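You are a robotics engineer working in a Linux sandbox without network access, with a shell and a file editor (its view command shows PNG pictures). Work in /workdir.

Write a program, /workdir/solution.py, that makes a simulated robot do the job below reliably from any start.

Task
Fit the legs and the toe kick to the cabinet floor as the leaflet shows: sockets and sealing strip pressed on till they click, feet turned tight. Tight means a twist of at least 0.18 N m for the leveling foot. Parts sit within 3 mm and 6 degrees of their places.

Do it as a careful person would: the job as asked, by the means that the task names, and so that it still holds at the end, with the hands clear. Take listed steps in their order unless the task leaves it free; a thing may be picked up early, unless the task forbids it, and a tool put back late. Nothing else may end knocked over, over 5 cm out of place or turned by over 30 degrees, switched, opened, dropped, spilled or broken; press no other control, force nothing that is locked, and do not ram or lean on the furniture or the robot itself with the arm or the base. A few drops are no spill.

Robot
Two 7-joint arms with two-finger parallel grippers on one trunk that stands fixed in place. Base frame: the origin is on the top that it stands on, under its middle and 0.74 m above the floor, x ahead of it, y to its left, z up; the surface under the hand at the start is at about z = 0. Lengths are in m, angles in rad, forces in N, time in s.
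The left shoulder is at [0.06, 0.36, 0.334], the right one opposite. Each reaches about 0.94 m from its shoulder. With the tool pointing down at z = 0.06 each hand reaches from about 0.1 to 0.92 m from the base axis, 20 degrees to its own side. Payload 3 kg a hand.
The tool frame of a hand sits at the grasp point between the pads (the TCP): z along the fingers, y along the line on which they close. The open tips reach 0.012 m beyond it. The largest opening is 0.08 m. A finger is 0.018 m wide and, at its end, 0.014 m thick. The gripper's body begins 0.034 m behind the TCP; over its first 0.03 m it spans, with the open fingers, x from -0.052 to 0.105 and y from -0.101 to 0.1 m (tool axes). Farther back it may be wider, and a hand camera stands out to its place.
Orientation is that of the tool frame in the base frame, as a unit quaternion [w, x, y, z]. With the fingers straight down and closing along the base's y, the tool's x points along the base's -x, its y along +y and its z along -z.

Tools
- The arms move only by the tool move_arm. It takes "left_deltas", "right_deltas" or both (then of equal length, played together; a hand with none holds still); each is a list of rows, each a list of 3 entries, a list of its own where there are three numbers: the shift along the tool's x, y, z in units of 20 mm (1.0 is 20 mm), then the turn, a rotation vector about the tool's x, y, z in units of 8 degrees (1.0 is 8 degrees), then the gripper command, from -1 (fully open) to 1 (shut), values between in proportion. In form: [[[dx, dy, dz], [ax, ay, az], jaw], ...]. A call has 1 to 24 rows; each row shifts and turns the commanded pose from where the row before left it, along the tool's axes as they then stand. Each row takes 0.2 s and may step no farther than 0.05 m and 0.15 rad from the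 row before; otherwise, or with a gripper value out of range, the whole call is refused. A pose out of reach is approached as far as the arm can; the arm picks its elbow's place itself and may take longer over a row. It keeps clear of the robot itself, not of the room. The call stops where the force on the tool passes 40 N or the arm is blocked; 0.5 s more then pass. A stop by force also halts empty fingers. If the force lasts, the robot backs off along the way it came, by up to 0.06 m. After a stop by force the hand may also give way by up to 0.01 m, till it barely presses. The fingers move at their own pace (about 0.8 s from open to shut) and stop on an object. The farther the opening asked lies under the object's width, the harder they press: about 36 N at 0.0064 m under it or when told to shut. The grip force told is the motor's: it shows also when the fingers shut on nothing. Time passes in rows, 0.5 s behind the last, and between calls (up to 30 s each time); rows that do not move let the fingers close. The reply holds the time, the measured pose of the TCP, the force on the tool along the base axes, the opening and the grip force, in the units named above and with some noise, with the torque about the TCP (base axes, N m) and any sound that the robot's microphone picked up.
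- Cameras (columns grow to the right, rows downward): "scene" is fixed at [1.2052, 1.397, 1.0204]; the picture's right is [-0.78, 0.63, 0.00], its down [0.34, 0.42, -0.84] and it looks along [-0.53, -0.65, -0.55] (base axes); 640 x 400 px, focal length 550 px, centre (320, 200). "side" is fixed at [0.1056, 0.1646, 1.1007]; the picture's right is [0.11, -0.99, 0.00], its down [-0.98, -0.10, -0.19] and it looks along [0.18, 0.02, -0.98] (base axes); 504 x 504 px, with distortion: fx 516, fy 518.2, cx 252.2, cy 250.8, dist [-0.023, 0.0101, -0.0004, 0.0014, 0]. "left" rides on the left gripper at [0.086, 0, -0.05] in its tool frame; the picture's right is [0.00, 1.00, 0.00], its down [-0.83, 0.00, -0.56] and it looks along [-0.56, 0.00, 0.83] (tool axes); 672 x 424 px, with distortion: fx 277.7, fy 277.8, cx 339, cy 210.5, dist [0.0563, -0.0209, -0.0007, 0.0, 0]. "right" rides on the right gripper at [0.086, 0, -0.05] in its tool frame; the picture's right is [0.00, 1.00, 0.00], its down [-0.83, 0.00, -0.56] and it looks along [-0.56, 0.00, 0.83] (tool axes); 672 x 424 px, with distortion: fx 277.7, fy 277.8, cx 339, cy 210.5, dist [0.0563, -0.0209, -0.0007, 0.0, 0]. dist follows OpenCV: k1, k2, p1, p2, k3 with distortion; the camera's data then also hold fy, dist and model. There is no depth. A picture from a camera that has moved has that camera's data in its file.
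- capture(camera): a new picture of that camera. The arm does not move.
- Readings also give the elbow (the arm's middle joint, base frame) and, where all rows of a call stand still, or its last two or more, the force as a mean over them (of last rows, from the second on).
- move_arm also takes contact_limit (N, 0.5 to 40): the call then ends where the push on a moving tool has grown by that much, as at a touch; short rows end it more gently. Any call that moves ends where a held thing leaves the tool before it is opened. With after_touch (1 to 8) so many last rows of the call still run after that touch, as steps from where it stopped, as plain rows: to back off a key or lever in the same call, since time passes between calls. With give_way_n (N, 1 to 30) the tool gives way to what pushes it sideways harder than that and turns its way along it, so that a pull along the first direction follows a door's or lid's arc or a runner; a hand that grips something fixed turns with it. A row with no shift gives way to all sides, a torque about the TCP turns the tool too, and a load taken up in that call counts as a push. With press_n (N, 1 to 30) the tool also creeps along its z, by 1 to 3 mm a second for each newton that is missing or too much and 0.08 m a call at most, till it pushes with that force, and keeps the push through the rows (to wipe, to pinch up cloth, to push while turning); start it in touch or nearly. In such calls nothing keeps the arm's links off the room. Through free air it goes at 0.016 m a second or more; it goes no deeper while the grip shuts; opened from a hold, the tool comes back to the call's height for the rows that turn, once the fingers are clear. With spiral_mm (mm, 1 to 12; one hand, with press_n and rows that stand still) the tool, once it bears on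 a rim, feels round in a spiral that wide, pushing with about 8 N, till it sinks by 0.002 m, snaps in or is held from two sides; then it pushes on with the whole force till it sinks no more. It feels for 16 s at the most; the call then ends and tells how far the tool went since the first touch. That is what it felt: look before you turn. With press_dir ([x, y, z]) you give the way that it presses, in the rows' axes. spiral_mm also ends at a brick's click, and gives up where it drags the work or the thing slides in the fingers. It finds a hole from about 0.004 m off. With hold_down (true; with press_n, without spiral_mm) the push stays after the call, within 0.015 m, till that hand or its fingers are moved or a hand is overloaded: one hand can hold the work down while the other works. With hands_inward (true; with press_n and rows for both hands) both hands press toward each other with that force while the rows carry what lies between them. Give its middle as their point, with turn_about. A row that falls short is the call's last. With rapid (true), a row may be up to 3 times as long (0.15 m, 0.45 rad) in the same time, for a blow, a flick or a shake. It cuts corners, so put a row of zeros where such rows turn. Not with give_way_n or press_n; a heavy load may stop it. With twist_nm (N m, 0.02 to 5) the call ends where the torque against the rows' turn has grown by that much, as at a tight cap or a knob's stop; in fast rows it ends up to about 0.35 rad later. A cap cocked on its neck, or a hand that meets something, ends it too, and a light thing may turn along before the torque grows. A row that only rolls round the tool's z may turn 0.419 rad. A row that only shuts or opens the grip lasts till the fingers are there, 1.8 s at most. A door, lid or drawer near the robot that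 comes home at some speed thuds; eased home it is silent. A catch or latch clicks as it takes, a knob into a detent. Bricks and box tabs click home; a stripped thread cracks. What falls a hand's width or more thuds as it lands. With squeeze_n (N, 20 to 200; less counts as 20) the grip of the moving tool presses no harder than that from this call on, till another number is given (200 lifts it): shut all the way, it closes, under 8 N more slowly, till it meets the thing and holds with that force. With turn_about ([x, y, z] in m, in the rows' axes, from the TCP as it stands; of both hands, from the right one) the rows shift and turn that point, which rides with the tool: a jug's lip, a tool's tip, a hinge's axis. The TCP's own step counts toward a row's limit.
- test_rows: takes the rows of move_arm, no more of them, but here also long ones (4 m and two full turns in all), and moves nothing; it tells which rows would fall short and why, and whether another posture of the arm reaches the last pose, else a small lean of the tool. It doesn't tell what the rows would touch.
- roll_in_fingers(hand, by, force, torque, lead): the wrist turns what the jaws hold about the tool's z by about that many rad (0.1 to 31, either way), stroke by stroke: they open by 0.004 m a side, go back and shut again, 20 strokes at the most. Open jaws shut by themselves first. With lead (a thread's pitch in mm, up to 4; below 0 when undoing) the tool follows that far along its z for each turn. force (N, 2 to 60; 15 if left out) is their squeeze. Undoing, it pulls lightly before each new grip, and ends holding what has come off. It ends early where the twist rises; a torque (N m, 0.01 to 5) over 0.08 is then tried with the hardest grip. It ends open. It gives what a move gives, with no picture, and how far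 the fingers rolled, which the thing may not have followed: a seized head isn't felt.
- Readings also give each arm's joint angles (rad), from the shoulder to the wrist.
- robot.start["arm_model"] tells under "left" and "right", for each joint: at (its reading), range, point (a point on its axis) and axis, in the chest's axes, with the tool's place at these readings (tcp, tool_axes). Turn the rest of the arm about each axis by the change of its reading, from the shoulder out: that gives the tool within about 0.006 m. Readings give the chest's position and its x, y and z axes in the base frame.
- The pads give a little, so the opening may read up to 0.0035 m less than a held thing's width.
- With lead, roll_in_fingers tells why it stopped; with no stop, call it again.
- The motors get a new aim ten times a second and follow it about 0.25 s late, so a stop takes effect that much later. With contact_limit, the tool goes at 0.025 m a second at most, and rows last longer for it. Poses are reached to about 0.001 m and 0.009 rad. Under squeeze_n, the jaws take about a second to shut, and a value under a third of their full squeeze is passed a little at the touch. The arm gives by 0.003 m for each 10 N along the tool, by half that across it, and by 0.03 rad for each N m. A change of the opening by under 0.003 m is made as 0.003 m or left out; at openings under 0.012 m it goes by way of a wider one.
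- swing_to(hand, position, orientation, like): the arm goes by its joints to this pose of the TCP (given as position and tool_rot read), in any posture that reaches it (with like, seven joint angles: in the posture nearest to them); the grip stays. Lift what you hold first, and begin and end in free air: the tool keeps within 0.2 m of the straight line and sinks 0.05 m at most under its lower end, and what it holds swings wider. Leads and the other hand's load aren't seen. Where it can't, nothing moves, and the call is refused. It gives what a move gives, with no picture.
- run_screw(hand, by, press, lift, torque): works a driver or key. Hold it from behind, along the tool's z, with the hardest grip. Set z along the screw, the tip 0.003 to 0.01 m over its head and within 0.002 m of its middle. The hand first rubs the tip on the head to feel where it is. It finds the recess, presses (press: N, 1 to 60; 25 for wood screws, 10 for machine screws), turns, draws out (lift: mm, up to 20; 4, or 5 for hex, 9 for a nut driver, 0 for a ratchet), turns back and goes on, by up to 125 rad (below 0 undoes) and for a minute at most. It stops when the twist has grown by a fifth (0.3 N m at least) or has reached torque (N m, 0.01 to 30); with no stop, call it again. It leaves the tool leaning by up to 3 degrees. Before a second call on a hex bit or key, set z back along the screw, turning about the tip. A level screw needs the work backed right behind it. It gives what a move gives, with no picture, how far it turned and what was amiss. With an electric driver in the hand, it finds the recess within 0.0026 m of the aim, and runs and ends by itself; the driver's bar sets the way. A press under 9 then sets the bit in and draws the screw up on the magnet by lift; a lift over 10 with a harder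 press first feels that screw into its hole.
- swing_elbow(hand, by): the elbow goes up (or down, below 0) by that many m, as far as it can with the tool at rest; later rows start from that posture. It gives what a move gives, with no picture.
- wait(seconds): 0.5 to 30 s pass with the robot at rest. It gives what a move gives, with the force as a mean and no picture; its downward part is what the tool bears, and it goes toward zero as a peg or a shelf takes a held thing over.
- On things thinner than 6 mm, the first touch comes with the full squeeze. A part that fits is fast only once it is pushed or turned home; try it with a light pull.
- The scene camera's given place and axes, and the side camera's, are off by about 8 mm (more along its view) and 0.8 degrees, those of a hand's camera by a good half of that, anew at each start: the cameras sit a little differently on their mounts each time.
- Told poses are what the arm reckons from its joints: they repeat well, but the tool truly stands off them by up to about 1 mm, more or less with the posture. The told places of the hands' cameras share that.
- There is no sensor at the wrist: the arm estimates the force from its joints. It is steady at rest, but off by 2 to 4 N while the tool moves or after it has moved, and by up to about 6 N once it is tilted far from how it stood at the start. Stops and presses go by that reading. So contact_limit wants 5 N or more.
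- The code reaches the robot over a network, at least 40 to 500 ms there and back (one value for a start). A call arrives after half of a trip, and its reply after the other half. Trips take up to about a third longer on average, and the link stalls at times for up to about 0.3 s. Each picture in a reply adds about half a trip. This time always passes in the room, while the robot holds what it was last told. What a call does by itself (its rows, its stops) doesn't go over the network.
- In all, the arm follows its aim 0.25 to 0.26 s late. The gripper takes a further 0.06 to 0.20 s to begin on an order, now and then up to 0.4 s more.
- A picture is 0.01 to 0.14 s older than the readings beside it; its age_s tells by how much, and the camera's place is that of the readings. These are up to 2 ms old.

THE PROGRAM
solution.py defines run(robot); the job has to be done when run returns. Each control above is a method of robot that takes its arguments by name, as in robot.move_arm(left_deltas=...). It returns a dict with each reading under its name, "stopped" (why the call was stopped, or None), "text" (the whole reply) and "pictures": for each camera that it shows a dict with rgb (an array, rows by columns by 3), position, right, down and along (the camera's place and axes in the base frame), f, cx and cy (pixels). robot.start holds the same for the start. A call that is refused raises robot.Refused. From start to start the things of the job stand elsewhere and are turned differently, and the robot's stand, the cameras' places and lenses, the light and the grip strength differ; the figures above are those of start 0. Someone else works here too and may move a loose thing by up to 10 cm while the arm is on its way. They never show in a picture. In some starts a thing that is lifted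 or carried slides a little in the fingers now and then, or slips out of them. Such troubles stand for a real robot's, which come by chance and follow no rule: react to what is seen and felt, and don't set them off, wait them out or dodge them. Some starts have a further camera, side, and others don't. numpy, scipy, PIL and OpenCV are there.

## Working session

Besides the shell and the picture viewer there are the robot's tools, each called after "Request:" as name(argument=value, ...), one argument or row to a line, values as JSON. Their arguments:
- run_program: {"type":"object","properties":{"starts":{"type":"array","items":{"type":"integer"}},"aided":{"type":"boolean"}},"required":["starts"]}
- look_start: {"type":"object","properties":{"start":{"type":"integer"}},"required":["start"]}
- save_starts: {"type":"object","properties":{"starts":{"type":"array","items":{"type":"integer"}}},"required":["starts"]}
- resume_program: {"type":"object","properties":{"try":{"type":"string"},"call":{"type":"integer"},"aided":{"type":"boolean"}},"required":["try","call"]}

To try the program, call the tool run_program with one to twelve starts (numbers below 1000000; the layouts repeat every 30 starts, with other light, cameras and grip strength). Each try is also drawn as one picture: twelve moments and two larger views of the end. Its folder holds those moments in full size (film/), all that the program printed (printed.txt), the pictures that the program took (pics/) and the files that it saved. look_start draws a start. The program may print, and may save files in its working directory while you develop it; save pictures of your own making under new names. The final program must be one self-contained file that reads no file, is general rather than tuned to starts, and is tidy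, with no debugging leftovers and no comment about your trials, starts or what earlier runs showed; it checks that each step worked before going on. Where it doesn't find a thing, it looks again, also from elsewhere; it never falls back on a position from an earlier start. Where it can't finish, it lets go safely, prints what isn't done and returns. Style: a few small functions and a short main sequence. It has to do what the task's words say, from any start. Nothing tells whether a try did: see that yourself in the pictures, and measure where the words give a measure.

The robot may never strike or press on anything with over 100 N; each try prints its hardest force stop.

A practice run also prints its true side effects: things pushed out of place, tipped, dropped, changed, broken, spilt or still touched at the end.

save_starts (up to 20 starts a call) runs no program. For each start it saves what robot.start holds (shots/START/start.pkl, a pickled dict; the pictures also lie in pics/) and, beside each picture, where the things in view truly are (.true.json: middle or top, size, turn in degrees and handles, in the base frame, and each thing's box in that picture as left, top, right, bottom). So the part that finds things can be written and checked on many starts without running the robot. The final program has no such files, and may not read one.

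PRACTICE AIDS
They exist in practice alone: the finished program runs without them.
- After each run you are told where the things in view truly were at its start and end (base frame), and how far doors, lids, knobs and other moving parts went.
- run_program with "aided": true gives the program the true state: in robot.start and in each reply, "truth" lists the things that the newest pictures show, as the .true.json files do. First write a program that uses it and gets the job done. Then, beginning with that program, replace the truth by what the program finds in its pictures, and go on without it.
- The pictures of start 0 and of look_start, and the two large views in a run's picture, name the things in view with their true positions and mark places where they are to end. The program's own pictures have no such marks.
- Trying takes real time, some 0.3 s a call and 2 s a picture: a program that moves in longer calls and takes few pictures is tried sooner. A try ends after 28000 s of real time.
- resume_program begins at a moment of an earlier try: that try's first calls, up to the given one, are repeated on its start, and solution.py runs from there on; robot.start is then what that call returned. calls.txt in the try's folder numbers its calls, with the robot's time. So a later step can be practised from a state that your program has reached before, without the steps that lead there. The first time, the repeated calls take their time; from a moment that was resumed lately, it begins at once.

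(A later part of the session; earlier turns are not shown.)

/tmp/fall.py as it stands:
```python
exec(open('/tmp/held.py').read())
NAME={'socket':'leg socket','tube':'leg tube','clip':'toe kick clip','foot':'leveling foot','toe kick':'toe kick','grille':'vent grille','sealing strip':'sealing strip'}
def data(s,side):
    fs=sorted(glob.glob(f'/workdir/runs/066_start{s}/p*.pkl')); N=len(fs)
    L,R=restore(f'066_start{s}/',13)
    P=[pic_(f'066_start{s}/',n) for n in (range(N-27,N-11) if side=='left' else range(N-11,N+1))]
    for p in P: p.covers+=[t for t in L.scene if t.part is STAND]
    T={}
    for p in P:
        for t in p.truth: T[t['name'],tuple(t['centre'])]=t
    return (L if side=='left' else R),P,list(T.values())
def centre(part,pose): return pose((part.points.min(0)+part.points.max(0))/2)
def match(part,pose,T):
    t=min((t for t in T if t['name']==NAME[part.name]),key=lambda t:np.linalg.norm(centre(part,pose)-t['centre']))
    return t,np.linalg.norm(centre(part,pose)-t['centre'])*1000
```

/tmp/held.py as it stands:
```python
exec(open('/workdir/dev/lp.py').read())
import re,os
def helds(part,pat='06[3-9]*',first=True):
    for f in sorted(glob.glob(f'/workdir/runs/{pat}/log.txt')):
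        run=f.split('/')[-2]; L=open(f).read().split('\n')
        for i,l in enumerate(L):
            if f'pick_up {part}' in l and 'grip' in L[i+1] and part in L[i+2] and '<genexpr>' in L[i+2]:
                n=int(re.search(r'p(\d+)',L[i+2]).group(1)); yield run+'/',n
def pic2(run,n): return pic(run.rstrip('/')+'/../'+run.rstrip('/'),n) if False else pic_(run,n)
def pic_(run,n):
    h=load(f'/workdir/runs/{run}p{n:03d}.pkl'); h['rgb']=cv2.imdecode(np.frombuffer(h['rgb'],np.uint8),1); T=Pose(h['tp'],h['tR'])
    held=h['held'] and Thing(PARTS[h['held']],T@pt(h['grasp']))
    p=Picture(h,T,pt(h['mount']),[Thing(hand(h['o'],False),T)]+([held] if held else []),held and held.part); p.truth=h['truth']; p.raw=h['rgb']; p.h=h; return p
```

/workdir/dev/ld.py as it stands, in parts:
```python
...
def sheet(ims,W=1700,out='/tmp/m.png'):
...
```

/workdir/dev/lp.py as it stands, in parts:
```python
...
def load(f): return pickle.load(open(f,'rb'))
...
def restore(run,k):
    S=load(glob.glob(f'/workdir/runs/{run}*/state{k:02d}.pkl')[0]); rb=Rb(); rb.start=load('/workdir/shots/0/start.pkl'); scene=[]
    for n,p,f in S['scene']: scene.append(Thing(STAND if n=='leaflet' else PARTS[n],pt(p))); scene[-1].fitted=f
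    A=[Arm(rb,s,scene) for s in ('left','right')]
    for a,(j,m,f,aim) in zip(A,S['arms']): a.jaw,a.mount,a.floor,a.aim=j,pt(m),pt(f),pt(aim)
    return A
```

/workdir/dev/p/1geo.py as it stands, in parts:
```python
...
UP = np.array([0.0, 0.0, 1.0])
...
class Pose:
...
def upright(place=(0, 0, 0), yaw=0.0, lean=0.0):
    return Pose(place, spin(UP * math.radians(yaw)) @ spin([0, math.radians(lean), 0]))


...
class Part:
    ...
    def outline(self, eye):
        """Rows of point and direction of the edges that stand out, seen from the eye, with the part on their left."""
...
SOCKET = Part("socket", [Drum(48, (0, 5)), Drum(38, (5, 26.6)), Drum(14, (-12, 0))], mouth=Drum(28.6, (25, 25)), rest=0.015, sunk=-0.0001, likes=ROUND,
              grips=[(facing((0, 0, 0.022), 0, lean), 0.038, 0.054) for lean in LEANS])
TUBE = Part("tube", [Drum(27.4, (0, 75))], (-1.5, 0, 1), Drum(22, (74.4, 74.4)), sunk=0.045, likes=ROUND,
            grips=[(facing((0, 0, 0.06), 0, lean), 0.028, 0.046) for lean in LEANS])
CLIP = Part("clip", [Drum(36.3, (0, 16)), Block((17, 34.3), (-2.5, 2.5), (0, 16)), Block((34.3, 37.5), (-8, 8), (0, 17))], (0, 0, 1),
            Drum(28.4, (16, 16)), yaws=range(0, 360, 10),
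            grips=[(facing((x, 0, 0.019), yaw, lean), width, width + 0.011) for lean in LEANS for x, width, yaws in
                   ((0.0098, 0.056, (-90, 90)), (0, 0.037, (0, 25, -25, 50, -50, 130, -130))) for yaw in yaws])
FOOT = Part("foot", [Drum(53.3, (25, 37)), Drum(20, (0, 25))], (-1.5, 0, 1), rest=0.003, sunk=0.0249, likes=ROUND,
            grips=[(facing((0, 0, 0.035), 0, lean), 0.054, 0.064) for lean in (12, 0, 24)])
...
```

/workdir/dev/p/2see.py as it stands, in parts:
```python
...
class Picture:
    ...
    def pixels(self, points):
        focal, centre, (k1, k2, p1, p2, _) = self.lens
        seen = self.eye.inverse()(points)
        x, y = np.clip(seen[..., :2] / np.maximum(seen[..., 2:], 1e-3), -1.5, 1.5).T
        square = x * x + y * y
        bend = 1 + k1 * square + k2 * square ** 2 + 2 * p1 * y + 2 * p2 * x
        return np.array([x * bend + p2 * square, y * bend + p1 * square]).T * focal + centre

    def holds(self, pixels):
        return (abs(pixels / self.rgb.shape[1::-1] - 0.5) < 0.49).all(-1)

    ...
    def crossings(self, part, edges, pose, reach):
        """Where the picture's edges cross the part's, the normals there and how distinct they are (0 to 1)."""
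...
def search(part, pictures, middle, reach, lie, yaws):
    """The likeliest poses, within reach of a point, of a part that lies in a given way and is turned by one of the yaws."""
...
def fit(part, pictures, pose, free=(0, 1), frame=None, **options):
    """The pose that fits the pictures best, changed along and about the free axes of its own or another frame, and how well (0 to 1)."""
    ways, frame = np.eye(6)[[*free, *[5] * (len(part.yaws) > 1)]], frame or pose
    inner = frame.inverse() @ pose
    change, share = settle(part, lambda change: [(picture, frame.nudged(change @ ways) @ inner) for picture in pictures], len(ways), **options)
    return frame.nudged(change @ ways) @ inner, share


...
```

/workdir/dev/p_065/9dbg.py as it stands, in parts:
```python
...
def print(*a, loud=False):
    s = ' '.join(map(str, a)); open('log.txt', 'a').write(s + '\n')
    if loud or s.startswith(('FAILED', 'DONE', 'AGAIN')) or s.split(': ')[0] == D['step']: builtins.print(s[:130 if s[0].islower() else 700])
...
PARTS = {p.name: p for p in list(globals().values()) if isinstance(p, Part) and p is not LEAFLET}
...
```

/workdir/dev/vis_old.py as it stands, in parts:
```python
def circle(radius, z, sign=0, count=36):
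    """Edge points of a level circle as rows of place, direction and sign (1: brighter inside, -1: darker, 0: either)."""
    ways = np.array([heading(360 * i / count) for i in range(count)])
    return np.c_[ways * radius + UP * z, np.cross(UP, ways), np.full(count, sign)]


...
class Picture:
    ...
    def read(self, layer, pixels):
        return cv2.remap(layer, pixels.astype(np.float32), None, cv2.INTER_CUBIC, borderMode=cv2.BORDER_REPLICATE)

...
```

View /tmp/m.png

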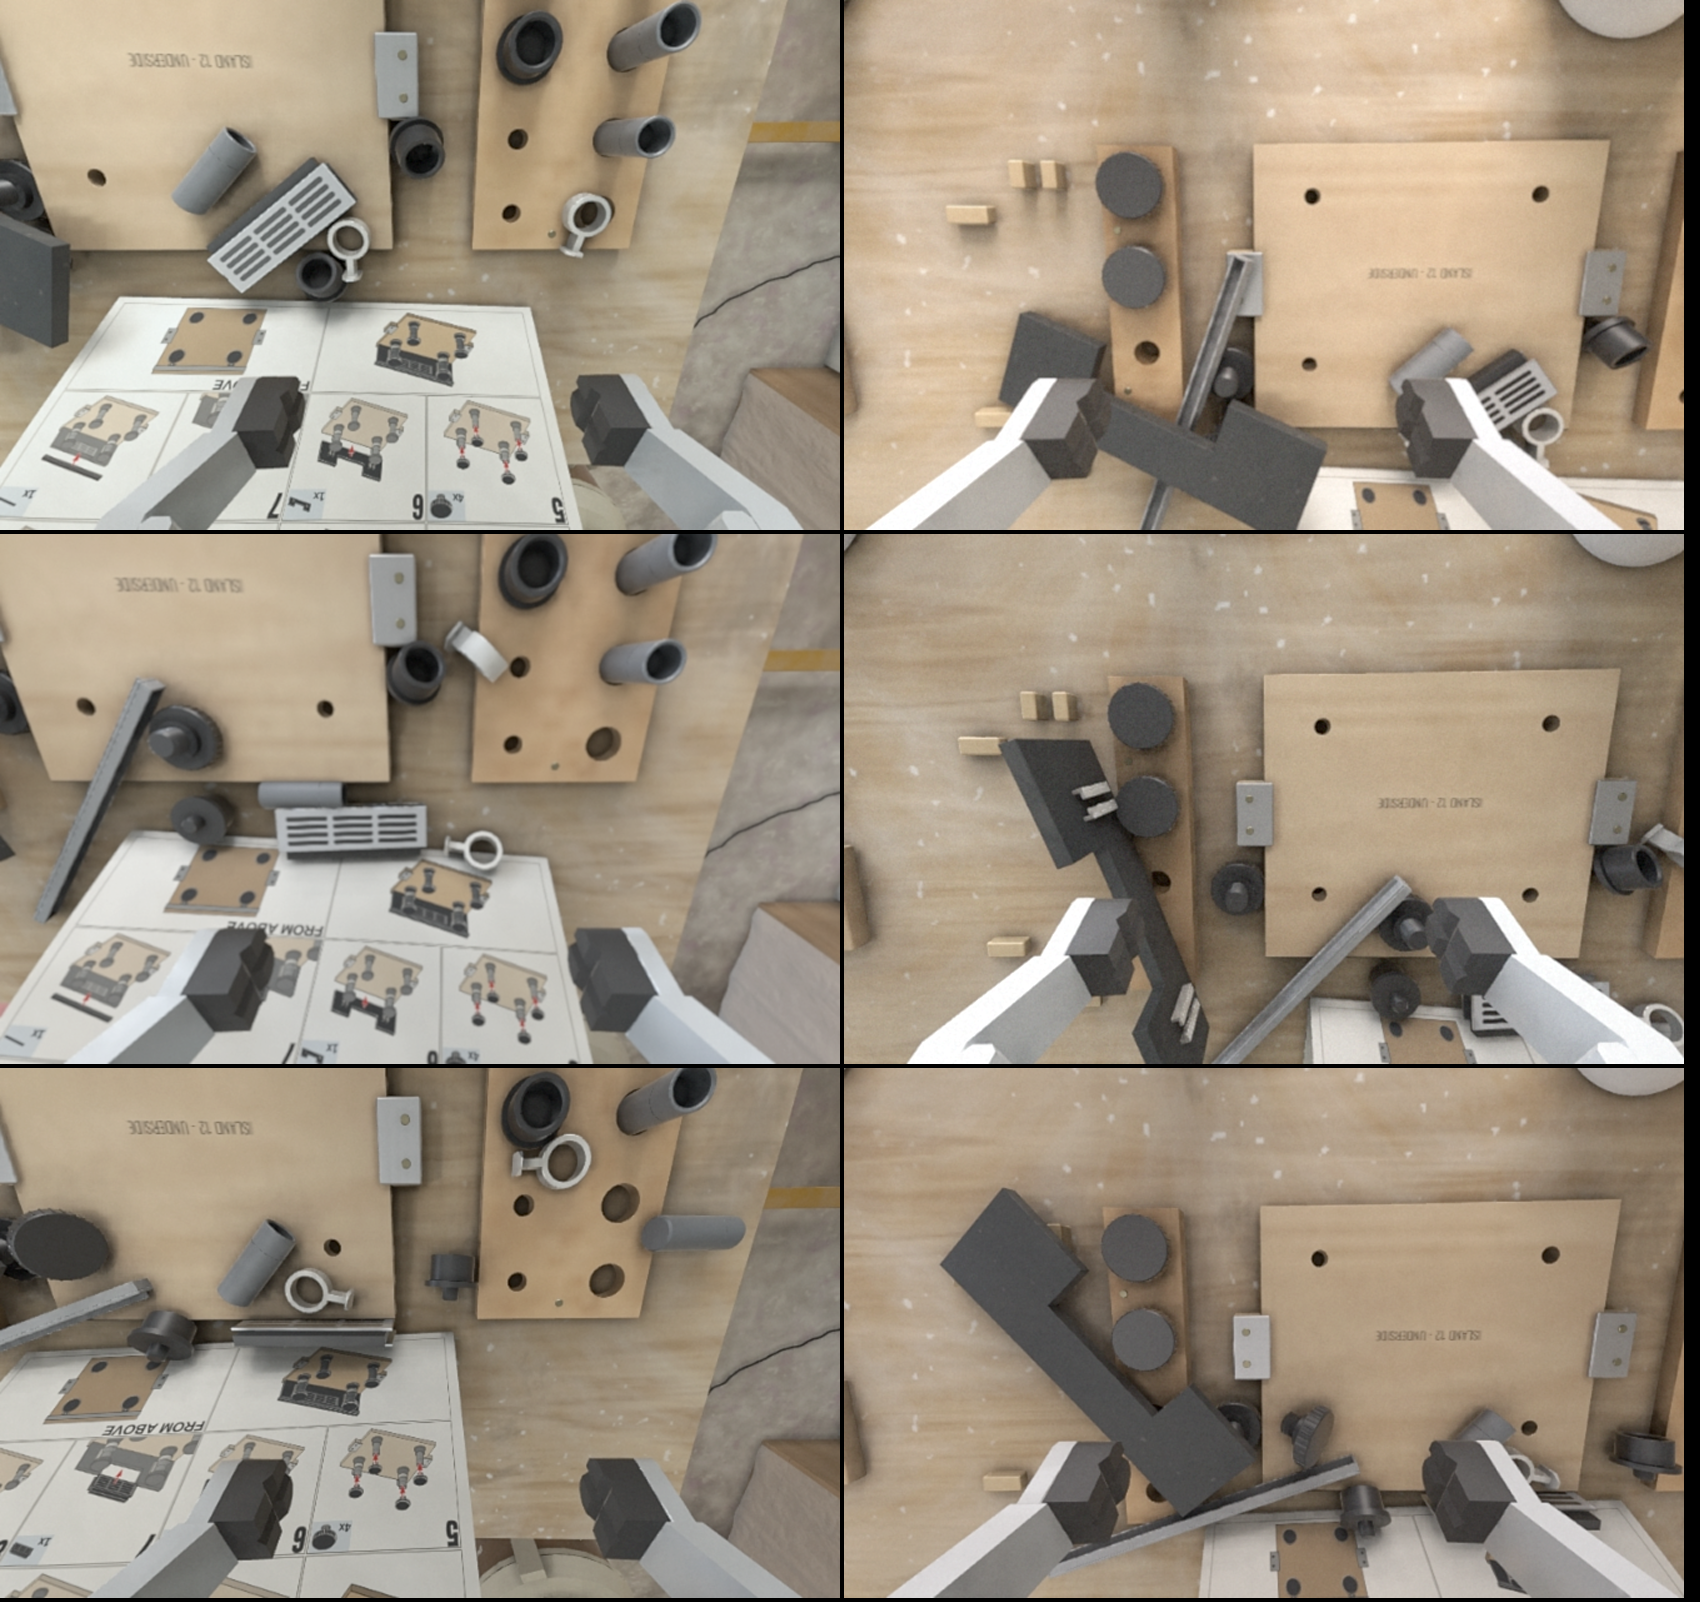

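```bash
cd /workdir/dev; sed -i "s#glob.glob(f'/workdir/runs/{run}\*/state{k:02d}.pkl')\[0\]#f'/workdir/runs/{run}/state{k:02d}.pkl'#" lp.py
cp /tmp/held.py held.py; cp /tmp/fall.py fall.py
cat > /tmp/a.py <<'E'
exec(open('/tmp/fall.py').read())
LIES=[upright(lean=l)@upright(yaw=90) for l in (0,35,60,95,140,180,-95)]
def lies(part,pictures,middle,reach):
    for lie in LIES:
        for top in (0,0.017):
            yield from search(part,pictures,np.array(middle)+UP*(top-lie(part.points)[:,2].min()),reach,lie,range(0,360,15))[:5]
s=int(sys.argv[1])
for side,parts in (('left',(SOCKET,TUBE,CLIP)),('right',(FOOT,))):
    arm,P,T=data(s,side); P=[p for i,p in enumerate(P) if i%4!=0]
    for part in parts:
        t0=time.time(); C=list(lies(part,P,(0.38,0.33 if side=='left' else 0.05,0),0.33)); t1=time.time()
        F=sorted((fit(part,P,c,(0,1,2,3,4)) for c in C),key=lambda f:-f[1]); print(s,part.name,len(C),'%.0f %.0f'%(t1-t0,time.time()-t1))
        seen=[]
        for pose,sh in F:
            t,e=match(part,pose,T); key=(tuple(np.round(centre(part,pose)*50)),round(pose.tilt/20))
            if key in seen or sh<0.35: continue
            seen.append(key); print('   %.2f'%sh,centre(part,pose)*1000,'t%.0f'%pose.tilt,'| err %.0f'%e,t['centre'],t['tilt'])
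        print('   truth',[(t['centre'],t['tilt']) for t in T if t['name']==NAME[part.name] and t['tilt']>3])
E
(python3 /tmp/a.py 9 > /tmp/o9.txt 2>&1 &) ; python3 /tmp/a.py 5; sleep 20; cat /tmp/o9.txt
```

```text
5 socket 70 17 23
   0.94 [324.73 460.1   22.74] t1 | err 0 [0.325, 0.46, 0.023] 0
   0.58 [324.85 459.8   20.63] t174 | err 2 [0.325, 0.46, 0.023] 0
   0.48 [324.69 458.71  26.33] t138 | err 4 [0.325, 0.46, 0.023] 0
   0.41 [324.66 459.91  18.73] t24 | err 4 [0.325, 0.46, 0.023] 0
   0.40 [450.75 177.61  24.92] t141 | err 75 [0.525, 0.17, 0.02] 180
   0.39 [395.5  369.72  19.06] t170 | err 3 [0.396, 0.373, 0.02] 33
   0.38 [445.99 176.14  32.3 ] t23 | err 80 [0.525, 0.17, 0.02] 180
   0.38 [396.33 367.22  22.63] t62 | err 6 [0.396, 0.373, 0.02] 33
   0.36 [449.94 180.27  22.42] t176 | err 76 [0.525, 0.17, 0.02] 180
   0.36 [391.29 372.67  41.93] t146 | err 22 [0.396, 0.373, 0.02] 33
   0.36 [443.16 175.27  45.99] t140 | err 86 [0.525, 0.17, 0.02] 180
   0.36 [325.46 460.42  21.83] t34 | err 1 [0.325, 0.46, 0.023] 0
   truth [([0.396, 0.373, 0.02], 33), ([0.525, 0.17, 0.02], 180)]
5 tube 70 19 21
   0.80 [260.06 539.47  37.32] t1 | err 1 [0.26, 0.54, 0.038] 0
   0.77 [389.04 539.96  37.09] t1 | err 1 [0.389, 0.539, 0.038] 0
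   0.74 [324.34 540.2   37.16] t0 | err 1 [0.325, 0.54, 0.038] 0
   0.68 [258.79 540.56  37.33] t177 | err 1 [0.26, 0.54, 0.038] 0
   0.60 [389.76 540.84  37.03] t178 | err 2 [0.389, 0.539, 0.038] 0
   0.60 [324.5  542.19  37.07] t177 | err 2 [0.325, 0.54, 0.038] 0
   0.47 [323.84 537.29  52.9 ] t177 | err 15 [0.325, 0.54, 0.038] 0
   0.46 [589.24 262.82  46.78] t126 | err 93 [0.502, 0.266, 0.014] 90
   0.43 [324.34 544.17  46.09] t12 | err 9 [0.325, 0.54, 0.038] 0
   0.38 [387.98 533.98  52.23] t172 | err 15 [0.389, 0.539, 0.038] 0
   0.38 [390.55 559.18  38.86] t31 | err 20 [0.389, 0.539, 0.038] 0
   0.37 [394.56 557.27  38.41] t29 | err 19 [0.389, 0.539, 0.038] 0
   0.35 [387.72 559.49  38.36] t31 | err 21 [0.389, 0.539, 0.038] 0
   truth [([0.502, 0.266, 0.014], 90)]
5 clip 70 16 32
   0.84 [559.52 428.76  17.02] t37 | err 2 [0.559, 0.429, 0.019] 41
   0.83 [582.1  328.86  19.17] t121 | err 103 [0.559, 0.429, 0.019] 41
   0.77 [558.79 428.52  16.9 ] t29 | err 2 [0.559, 0.429, 0.019] 41
   0.71 [558.86 428.5   16.6 ] t152 | err 2 [0.559, 0.429, 0.019] 41
   0.49 [534.92 320.53  35.22] t136 | err 112 [0.559, 0.429, 0.019] 41
   0.49 [498.8  273.33  22.39] t62 | err 167 [0.559, 0.429, 0.019] 41
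   0.48 [524.43 306.3   15.81] t64 | err 128 [0.559, 0.429, 0.019] 41
   0.46 [536.85 289.8   35.33] t135 | err 142 [0.559, 0.429, 0.019] 41
   0.46 [382.49 369.85  29.14] t33 | err 49 [0.381, 0.419, 0.026] 93
   0.45 [516.67 309.58  32.72] t65 | err 127 [0.559, 0.429, 0.019] 41
   0.45 [499.14 261.08  22.04] t62 | err 178 [0.559, 0.429, 0.019] 41
   0.40 [540.34 306.36  19.98] t89 | err 124 [0.559, 0.429, 0.019] 41
   0.38 [528.11 306.36  18.21] t39 | err 126 [0.559, 0.429, 0.019] 41
   0.37 [524.25 283.59  18.1 ] t62 | err 150 [0.559, 0.429, 0.019] 41
   0.36 [527.22 315.77  19.94] t39 | err 118 [0.559, 0.429, 0.019] 41
   0.36 [535.81 265.29  25.82] t173 | err 165 [0.559, 0.429, 0.019] 41
   truth [([0.381, 0.419, 0.026], 93), ([0.559, 0.429, 0.019], 41)]
5 foot 70 18 12
   0.74 [447.96 176.51  11.49] t1 | err 26 [0.448, 0.176, 0.037] 180
   0.72 [447.53 175.18  35.61] t175 | err 2 [0.448, 0.176, 0.037] 180
   0.68 [255.38 -56.21  42.78] t166 | err 21 [0.255, -0.06, 0.022] 0
   0.67 [254.95 -60.1   19.97] t3 | err 2 [0.255, -0.06, 0.022] 0
   0.61 [420.6   16.11  18.13] t176 | err 1 [0.421, 0.015, 0.019] 180
   0.59 [332.96 -60.65  21.64] t4 | err 1 [0.332, -0.06, 0.022] 0
   0.59 [441.32 172.05  33.42] t142 | err 9 [0.448, 0.176, 0.037] 180
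   0.54 [445.19 178.02  15.02] t20 | err 22 [0.448, 0.176, 0.037] 180
   0.51 [529.21 169.72  24.2 ] t172 | err 82 [0.448, 0.176, 0.037] 180
   0.48 [426.02  11.54  27.88] t151 | err 11 [0.421, 0.015, 0.019] 180
   0.46 [427.16  13.83  16.61] t50 | err 7 [0.421, 0.015, 0.019] 180
   0.45 [327.08 -60.39  45.82] t151 | err 24 [0.332, -0.06, 0.022] 0
   0.44 [332.2  -57.88  39.24] t177 | err 17 [0.332, -0.06, 0.022] 0
   0.44 [418.81  19.7   16.36] t57 | err 6 [0.421, 0.015, 0.019] 180
   0.43 [440.9  174.58  34.25] t37 | err 8 [0.448, 0.176, 0.037] 180
   0.43 [419.58  12.36  31.74] t59 | err 13 [0.421, 0.015, 0.019] 180
   0.43 [340.92 -60.64  46.  ] t142 | err 26 [0.332, -0.06, 0.022] 0
   0.43 [453.37 179.74  26.66] t168 | err 12 [0.448, 0.176, 0.037] 180
   0.43 [422.58   9.59  14.69] t31 | err 7 [0.421, 0.015, 0.019] 180
   0.40 [419.92  14.97  15.07] t17 | err 4 [0.421, 0.015, 0.019] 180
   0.39 [334.34 -54.57  32.97] t9 | err 12 [0.332, -0.06, 0.022] 0
   0.39 [453.7  178.31  31.97] t60 | err 8 [0.448, 0.176, 0.037] 180
   0.38 [412.84  11.74  29.81] t147 | err 14 [0.421, 0.015, 0.019] 180
   0.37 [423.79  22.97  31.55] t145 | err 15 [0.421, 0.015, 0.019] 180
   0.35 [341.98 -55.65  37.4 ] t36 | err 19 [0.332, -0.06, 0.022] 0
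   0.35 [446.85 170.61  34.42] t53 | err 6 [0.448, 0.176, 0.037] 180
   truth [([0.448, 0.176, 0.037], 180), ([0.421, 0.015, 0.019], 180)]
9 socket 70 17 23
   0.97 [260.18 460.04  22.97] t1 | err 0 [0.26, 0.46, 0.023] 0
   0.81 [324.89 459.64  23.17] t1 | err 1 [0.325, 0.459, 0.023] 0
   0.58 [324.88 459.2   22.57] t171 | err 0 [0.325, 0.459, 0.023] 0
   0.57 [325.2  460.25  26.35] t153 | err 4 [0.325, 0.459, 0.023] 0
   0.50 [324.8  458.4   30.35] t4 | err 7 [0.325, 0.459, 0.023] 0
   0.45 [417.97  86.22  23.78] t177 | err 100 [0.502, 0.139, 0.033] 153
   0.44 [325.63 458.55  26.77] t137 | err 4 [0.325, 0.459, 0.023] 0
   0.43 [420.07  85.44  34.38] t172 | err 98 [0.502, 0.139, 0.033] 153
   0.40 [325.64 459.62  22.45] t40 | err 1 [0.325, 0.459, 0.023] 0
   0.40 [446.04 403.85  18.41] t172 | err 8 [0.45, 0.399, 0.023] 101
   0.40 [444.56 402.6   24.46] t138 | err 7 [0.45, 0.399, 0.023] 101
   0.40 [326.77 456.94  21.52] t60 | err 3 [0.325, 0.459, 0.023] 0
   0.39 [444.27 402.54  19.01] t41 | err 8 [0.45, 0.399, 0.023] 101
   0.36 [330.81 464.3   33.39] t31 | err 13 [0.325, 0.459, 0.023] 0
   0.36 [418.43  87.55  29.56] t134 | err 98 [0.502, 0.139, 0.033] 153
   0.36 [332.54 453.65  37.25] t177 | err 17 [0.325, 0.459, 0.023] 0
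   0.35 [461.46 261.92  42.75] t137 | err 130 [0.502, 0.139, 0.033] 153
   truth [([0.45, 0.399, 0.023], 101), ([0.502, 0.139, 0.033], 153), ([0.504, 0.139, 0.03], 143)]
9 tube 70 20 21
   0.83 [260.28 540.13  37.11] t0 | err 1 [0.26, 0.54, 0.038] 0
   0.77 [325.53 539.82  37.6 ] t1 | err 1 [0.325, 0.54, 0.038] 0
   0.68 [259.51 541.13  37.53] t178 | err 1 [0.26, 0.54, 0.038] 0
   0.64 [546.22 301.79  37.73] t175 | err 130 [0.436, 0.234, 0.032] 90
   0.61 [324.72 541.15  37.61] t178 | err 1 [0.325, 0.54, 0.038] 0
   0.40 [530.99 308.61  39.82] t118 | err 121 [0.436, 0.234, 0.032] 90
   0.38 [318.39 556.24  49.57] t33 | err 21 [0.325, 0.54, 0.038] 0
   0.37 [325.32 535.03  53.89] t175 | err 17 [0.325, 0.54, 0.038] 0
   0.36 [530.02 281.71  40.7 ] t119 | err 106 [0.436, 0.234, 0.032] 90
   0.36 [529.9  281.58  40.89] t119 | err 106 [0.436, 0.234, 0.032] 90
   0.36 [531.05 259.88  39.25] t118 | err 99 [0.436, 0.234, 0.032] 90
   0.35 [436.22 233.53  31.23] t69 | err 1 [0.436, 0.234, 0.032] 90
   truth [([0.415, 0.598, 0.023], 105), ([0.436, 0.234, 0.032], 90)]
9 clip 70 17 32
   0.80 [359.4  475.66  24.59] t1 | err 3 [0.36, 0.476, 0.027] 0
   0.79 [461.29 283.02  27.19] t1 | err 3 [0.461, 0.283, 0.03] 0
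   0.73 [461.13 282.96  26.93] t177 | err 3 [0.461, 0.283, 0.03] 0
   0.73 [359.41 475.56  24.33] t177 | err 3 [0.36, 0.476, 0.027] 0
   0.58 [551.99 292.91  16.54] t64 | err 93 [0.461, 0.283, 0.03] 0
   0.58 [537.67 284.28  39.59] t117 | err 77 [0.461, 0.283, 0.03] 0
   0.57 [540.45 290.52  40.82] t56 | err 81 [0.461, 0.283, 0.03] 0
   0.43 [460.98 282.72  33.27] t157 | err 3 [0.461, 0.283, 0.03] 0
   0.38 [349.65 486.22  20.83] t20 | err 16 [0.36, 0.476, 0.027] 0
   0.38 [360.68 474.82  32.53] t141 | err 6 [0.36, 0.476, 0.027] 0
   0.36 [469.91 271.5   21.55] t30 | err 17 [0.461, 0.283, 0.03] 0
   0.35 [498.29 232.08  20.83] t94 | err 64 [0.461, 0.283, 0.03] 0
   truth []
9 foot 70 18 12
   0.74 [416.21  79.41  37.69] t55 | err 2 [0.417, 0.079, 0.036] 57
   0.66 [253.81 -60.72  20.78] t4 | err 2 [0.255, -0.06, 0.022] 0
   0.63 [334.24 -57.31  26.01] t14 | err 5 [0.332, -0.059, 0.022] 0
   0.59 [253.99 -57.18  42.4 ] t162 | err 21 [0.255, -0.06, 0.022] 0
   0.57 [326.83 -58.6   47.41] t156 | err 26 [0.332, -0.059, 0.022] 0
   0.55 [331.83 -54.93  45.5 ] t168 | err 24 [0.332, -0.059, 0.022] 0
   0.53 [417.7   80.26  25.82] t56 | err 10 [0.417, 0.079, 0.036] 57
   0.50 [415.98  78.    35.72] t37 | err 1 [0.417, 0.079, 0.036] 57
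   0.50 [410.88  89.89  35.09] t138 | err 13 [0.417, 0.079, 0.036] 57
   0.48 [502.43 138.61  35.01] t170 | err 104 [0.417, 0.079, 0.036] 57
   0.48 [334.78 -55.06  31.68] t24 | err 11 [0.332, -0.059, 0.022] 0
   0.46 [418.89  90.08  30.49] t19 | err 13 [0.417, 0.079, 0.036] 57
   0.46 [325.99 -63.2   35.54] t62 | err 15 [0.332, -0.059, 0.022] 0
   0.45 [510.56 132.65  20.17] t56 | err 109 [0.417, 0.079, 0.036] 57
   0.44 [413.8   83.65  21.92] t27 | err 15 [0.417, 0.079, 0.036] 57
   0.43 [426.1   82.57  24.38] t33 | err 15 [0.417, 0.079, 0.036] 57
   0.43 [419.88  92.74  35.54] t6 | err 14 [0.417, 0.079, 0.036] 57
   0.43 [339.66 -58.75  44.55] t143 | err 24 [0.332, -0.059, 0.022] 0
   0.42 [411.5   90.82  21.19] t34 | err 20 [0.417, 0.079, 0.036] 57
   0.40 [423.21  90.99  23.97] t29 | err 18 [0.417, 0.079, 0.036] 57
   0.40 [326.25 -62.26  34.8 ] t140 | err 14 [0.332, -0.059, 0.022] 0
   0.39 [339.22 -55.68  23.67] t33 | err 8 [0.332, -0.059, 0.022] 0
   0.39 [413.78  77.75  52.12] t141 | err 16 [0.417, 0.079, 0.036] 57
   0.38 [510.7  136.66  14.63] t13 | err 112 [0.417, 0.079, 0.036] 57
   0.38 [420.98  83.06  37.38] t170 | err 6 [0.417, 0.079, 0.036] 57
   0.38 [498.3  139.69  15.81] t15 | err 103 [0.417, 0.079, 0.036] 57
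   0.38 [506.71 143.4   22.21] t168 | err 111 [0.417, 0.079, 0.036] 57
   0.37 [417.58  90.53  33.58] t57 | err 12 [0.417, 0.079, 0.036] 57
   0.37 [412.38  92.46  38.  ] t31 | err 14 [0.417, 0.079, 0.036] 57
   0.37 [418.55  91.1   19.21] t62 | err 21 [0.417, 0.079, 0.036] 57
   truth [([0.417, 0.079, 0.036], 57), ([0.426, 0.014, 0.019], 180)]
```

```bash
cd /workdir/dev; cat > /tmp/a.py <<'E'
exec(open('/tmp/fall.py').read())
out=[]
for s in map(int,sys.argv[1:]):
  for side,parts in (('left',(SOCKET,TUBE,CLIP)),('right',(FOOT,))):
    arm,P,T=data(s,side)
    for part in parts:
        mid=(part.points.min(0)+part.points.max(0))/2
        for t in T:
            if t['name']!=NAME[part.name] or t['tilt']<10 or t['centre'][2]<0: continue
            c=np.array(t['centre']); Q=sorted((p for p in P if p.holds(p.pixels(c)) and any(u['centre']==t['centre'] for u in p.truth)),key=lambda p:np.linalg.norm(p.eye.place[:2]-c[:2]))[:5]
            if len(Q)<2: continue
            C=[upright(c,y,t['tilt'])@upright(yaw=k)@Pose(-mid) for y in range(0,360,15 if t['tilt']<175 or part is CLIP else 400) for k in ((90,-90,0,180) if part is CLIP else (0,))]
            C=sorted(C,key=lambda c:-fit(part,Q,c,(0,),reaches=(3,))[1])[:3]
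            pose,sh=max((fit(part,Q,c,(0,1,2,3,4)) for c in C),key=lambda f:f[1])
            print(s,part.name,t['centre'],t['tilt'],'-> %.2f'%sh,(centre(part,pose)-c)*1000,'t%.0f'%pose.tilt,len(Q),flush=True); out.append((s,side,part.name,t,(pose.place,pose.axes),sh))
pickle.dump(out,open(f'/tmp/true{sys.argv[1]}.pkl','wb'))
E
(python3 /tmp/a.py 9 10 13 41 > /tmp/o9.txt 2>&1 &) ; python3 /tmp/a.py 4 5 6; sleep 25; cat /tmp/o9.txt
```

```text
4 socket [0.396, 0.373, 0.02] 33 -> 0.76 [-0.45 -1.01  0.71] t35 5
4 socket [0.516, 0.279, 0.02] 33 -> 0.57 [-1.09 -0.32 -0.52] t31 5
4 tube [0.417, 0.203, 0.032] 90 -> 0.81 [-0.86 -0.81 -0.89] t91 5
4 foot [0.435, 0.016, 0.019] 180 -> 0.39 [ 5.51 -0.39 -3.02] t173 5
4 foot [0.486, 0.018, 0.018] 55 -> 0.20 [ 1.16 -0.44 -3.88] t51 5
5 socket [0.396, 0.373, 0.02] 33 -> 0.65 [-0.43 -0.53  0.83] t35 5
5 socket [0.525, 0.17, 0.02] 180 -> 0.56 [-0.72  0.16  0.11] t176 5
5 tube [0.502, 0.266, 0.014] 90 -> 0.71 [-1.29  1.27  6.13] t92 5
5 clip [0.381, 0.419, 0.026] 93 -> 0.36 [-0.43  0.96 -0.95] t85 5
5 clip [0.559, 0.429, 0.019] 41 -> 0.84 [ 0.48 -0.63 -2.09] t35 5
5 foot [0.448, 0.176, 0.037] 180 -> 0.74 [0.04 1.47 0.33] t176 5
5 foot [0.421, 0.015, 0.019] 180 -> 0.76 [-0.56 -0.61 -2.82] t172 5
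6 socket [0.425, 0.476, 0.035] 180 -> 0.92 [-0.1  -0.23 -0.98] t178 5
6 socket [0.507, 0.162, 0.02] 180 -> 0.42 [ 0.08 -1.25  3.21] t166 5
6 tube [0.391, 0.552, 0.04] 25 -> 0.69 [-1.05 -0.26 -0.22] t24 5
6 tube [0.451, 0.148, 0.032] 90 -> 0.70 [-0.41  0.79 -1.05] t91 5
6 foot [0.522, 0.033, 0.019] 180 -> 0.49 [-0.52 -0.54 -0.39] t178 5
6 foot [0.494, -0.056, 0.039] 180 -> 0.80 [-0.35  0.32  1.48] t177 5
9 socket [0.45, 0.399, 0.023] 101 -> 0.55 [-0.75  0.59  0.54] t101 5
9 socket [0.504, 0.139, 0.03] 143 -> 0.59 [ 0.04 -0.04  0.34] t144 5
9 tube [0.415, 0.598, 0.023] 105 -> 0.70 [-1.11  0.17  1.04] t108 5
9 tube [0.436, 0.234, 0.032] 90 -> 0.70 [-0.41 -0.15 -0.59] t92 5
9 foot [0.417, 0.079, 0.036] 57 -> 0.70 [-0.38  0.33  0.  ] t57 5
9 foot [0.426, 0.014, 0.019] 180 -> 0.37 [ 0.74  1.45 12.27] t178 5
10 socket [0.409, 0.372, 0.02] 180 -> 0.64 [ 0.28 -1.08  1.68] t171 5
10 socket [0.546, 0.132, 0.023] 102 -> 0.53 [-3.87  0.76  3.48] t98 5
10 tube [0.32, 0.608, 0.022] 103 -> 0.58 [-0.59 -0.03 -1.57] t107 5
10 tube [0.538, 0.201, 0.014] 90 -> 0.34 [-1.95  2.88  1.8 ] t84 5
10 tube [0.502, 0.317, 0.014] 90 -> 0.50 [-0.21 -0.71  5.75] t94 5
10 clip [0.406, 0.494, 0.031] 90 -> 0.69 [0.93 1.88 1.03] t88 5
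10 foot [0.282, -0.008, 0.018] 55 -> 0.59 [ 0.11 -0.94  2.84] t56 5
10 foot [0.563, -0.1, 0.019] 180 -> 0.44 [ 0.99  0.44 -2.25] t176 5
13 socket [0.426, 0.505, 0.035] 180 -> 0.78 [ 0.68 -0.54 -1.61] t178 5
13 socket [0.547, 0.258, 0.02] 180 -> 0.37 [-0.22 -0.7   3.13] t166 5
13 tube [0.415, 0.549, 0.029] 89 -> 0.56 [-0.1  -0.19  0.57] t87 5
13 tube [0.487, 0.276, 0.032] 81 -> 0.53 [-0.77 -2.22  1.46] t82 5
13 foot [0.472, 0.012, 0.019] 180 -> 0.40 [ 2.   -3.15  1.68] t162 5
13 foot [0.409, 0.021, 0.018] 55 -> 0.44 [-1.01  2.12  7.93] t54 5
41 socket [0.446, 0.378, 0.02] 33 -> 0.78 [-0.11  0.31  0.89] t34 5
41 socket [0.514, 0.166, 0.023] 102 -> 0.48 [-1.67  0.25  0.44] t103 5
41 tube [0.382, 0.512, 0.029] 89 -> 0.63 [-0.72 -1.69  1.95] t87 5
41 tube [0.425, 0.219, 0.032] 90 -> 0.79 [-0.24  0.26 -0.6 ] t89 5
41 foot [0.517, 0.012, 0.019] 180 -> 0.34 [1.3  1.95 1.81] t172 5
```

```bash
cd /workdir/dev; cat > /tmp/a.py <<'E'
exec(open('/tmp/fall.py').read())
out=pickle.load(open('/tmp/true4.pkl','rb'))+pickle.load(open('/tmp/true9.pkl','rb'))
def draw2(p,part,pose,sc=3,m=42):
    im=cv2.resize((255*(p.raw/255.)**0.6).astype(np.uint8)[:,:,::-1],None,fx=sc,fy=sc,interpolation=cv2.INTER_CUBIC); e=p.outline(part,pose)
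    if len(e):
        px=p.pixels(pose(e[:,:3])); f,n,w=p.crossings(part,e,pose,1.5); ok=w*(abs(((px-f)*n).sum(1))<1)
        for q,o in zip(px,ok): cv2.circle(im,tuple(np.round(((q+0.5)*sc-0.5)*16).astype(int).tolist()),14,(0,255,0) if o>0.5 else (0,0,255),-1,cv2.LINE_AA,4)
    c=(p.pixels(centre(part,pose))*sc).astype(int); return im[max(0,c[1]-m*sc):c[1]+m*sc,max(0,c[0]-m*sc):c[0]+m*sc]
ims=[]
for s,side,name,t,(pl,ax),sh in out:
    if (s,name,t['tilt']) in ((9,'socket',101),(41,'socket',102),(5,'foot',180),(9,'tube',90),(5,'clip',93),(10,'foot',55),(6,'socket',180)) and not (s==5 and t['centre'][1]>0.1 and name=='foot') and not (s==6 and t['centre'][1]>0.3):
        arm,P,T=data(s,side); c=np.array(t['centre']); Q=sorted((p for p in P if p.holds(p.pixels(c)) and any(u['centre']==t['centre'] for u in p.truth)),key=lambda p:np.linalg.norm(p.eye.place[:2]-c[:2]))[:3]
        ims+=[draw2(p,PARTS[name],Pose(pl,ax)) for p in Q]
sheet(ims,1560)
E
python3 /tmp/a.py && echo ok
```

```text
ok
```

View /tmp/m.png

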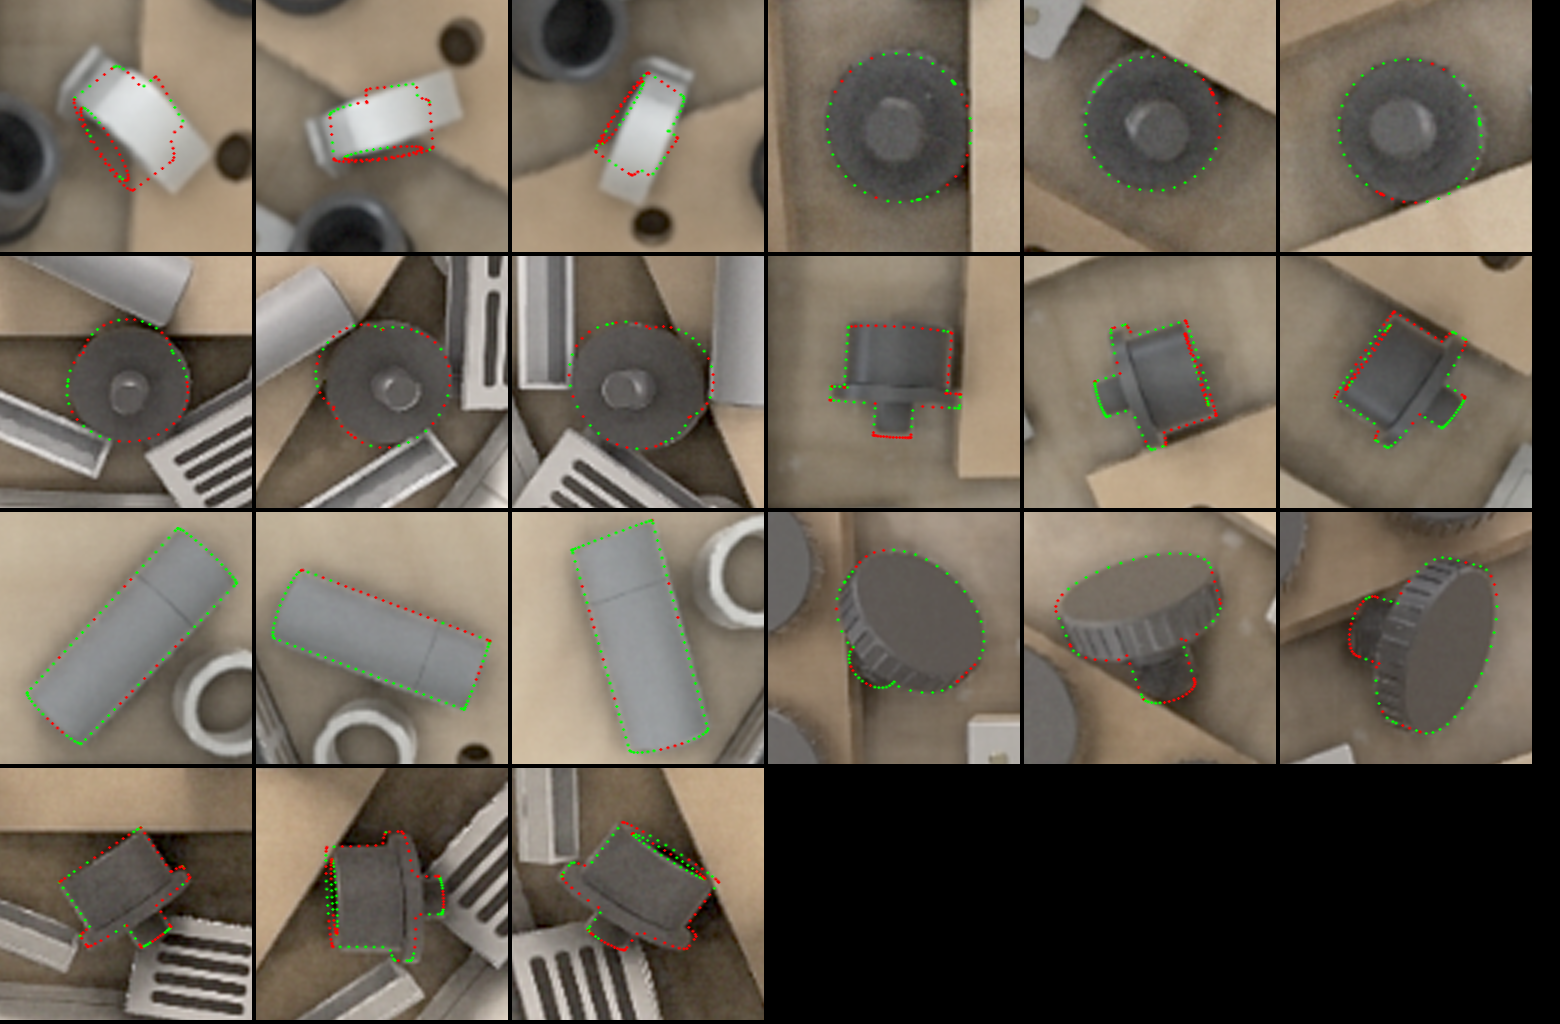

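```bash
cd /workdir/dev; cat > /tmp/a.py <<'E'
exec(open('/tmp/fall.py').read())
ims=[]
for s in (4,5,6,9,10,13,41):
    arm,P,T=data(s,'left'); p=P[9 if s%2 else 6]
    g=np.log((p.rgb[...,2]+6)/(p.rgb[...,0]+6)); print(s,np.percentile(g,[5,25,50,75,95]))
    ims.append(cv2.resize(cv2.applyColorMap(np.clip((g+0.8)*255,0,255).astype(np.uint8),cv2.COLORMAP_TURBO),None,fx=.62,fy=.62,interpolation=cv2.INTER_AREA))
    ims.append(cv2.resize(p.raw[...,::-1],None,fx=.62,fy=.62,interpolation=cv2.INTER_AREA))
sheet(ims[:12])
E
python3 /tmp/a.py && echo ok
```

```text
4 [-0.48 -0.33 -0.22 -0.04  0.03]
5 [-0.49 -0.35 -0.3  -0.18  0.05]
6 [-0.59 -0.44 -0.37 -0.15 -0.06]
9 [-0.51 -0.37 -0.32 -0.14  0.03]
10 [-0.6  -0.45 -0.4  -0.15 -0.08]
13 [-0.53 -0.39 -0.34 -0.23  0.04]
41 [-0.69 -0.55 -0.5  -0.37 -0.1 ]
ok
```

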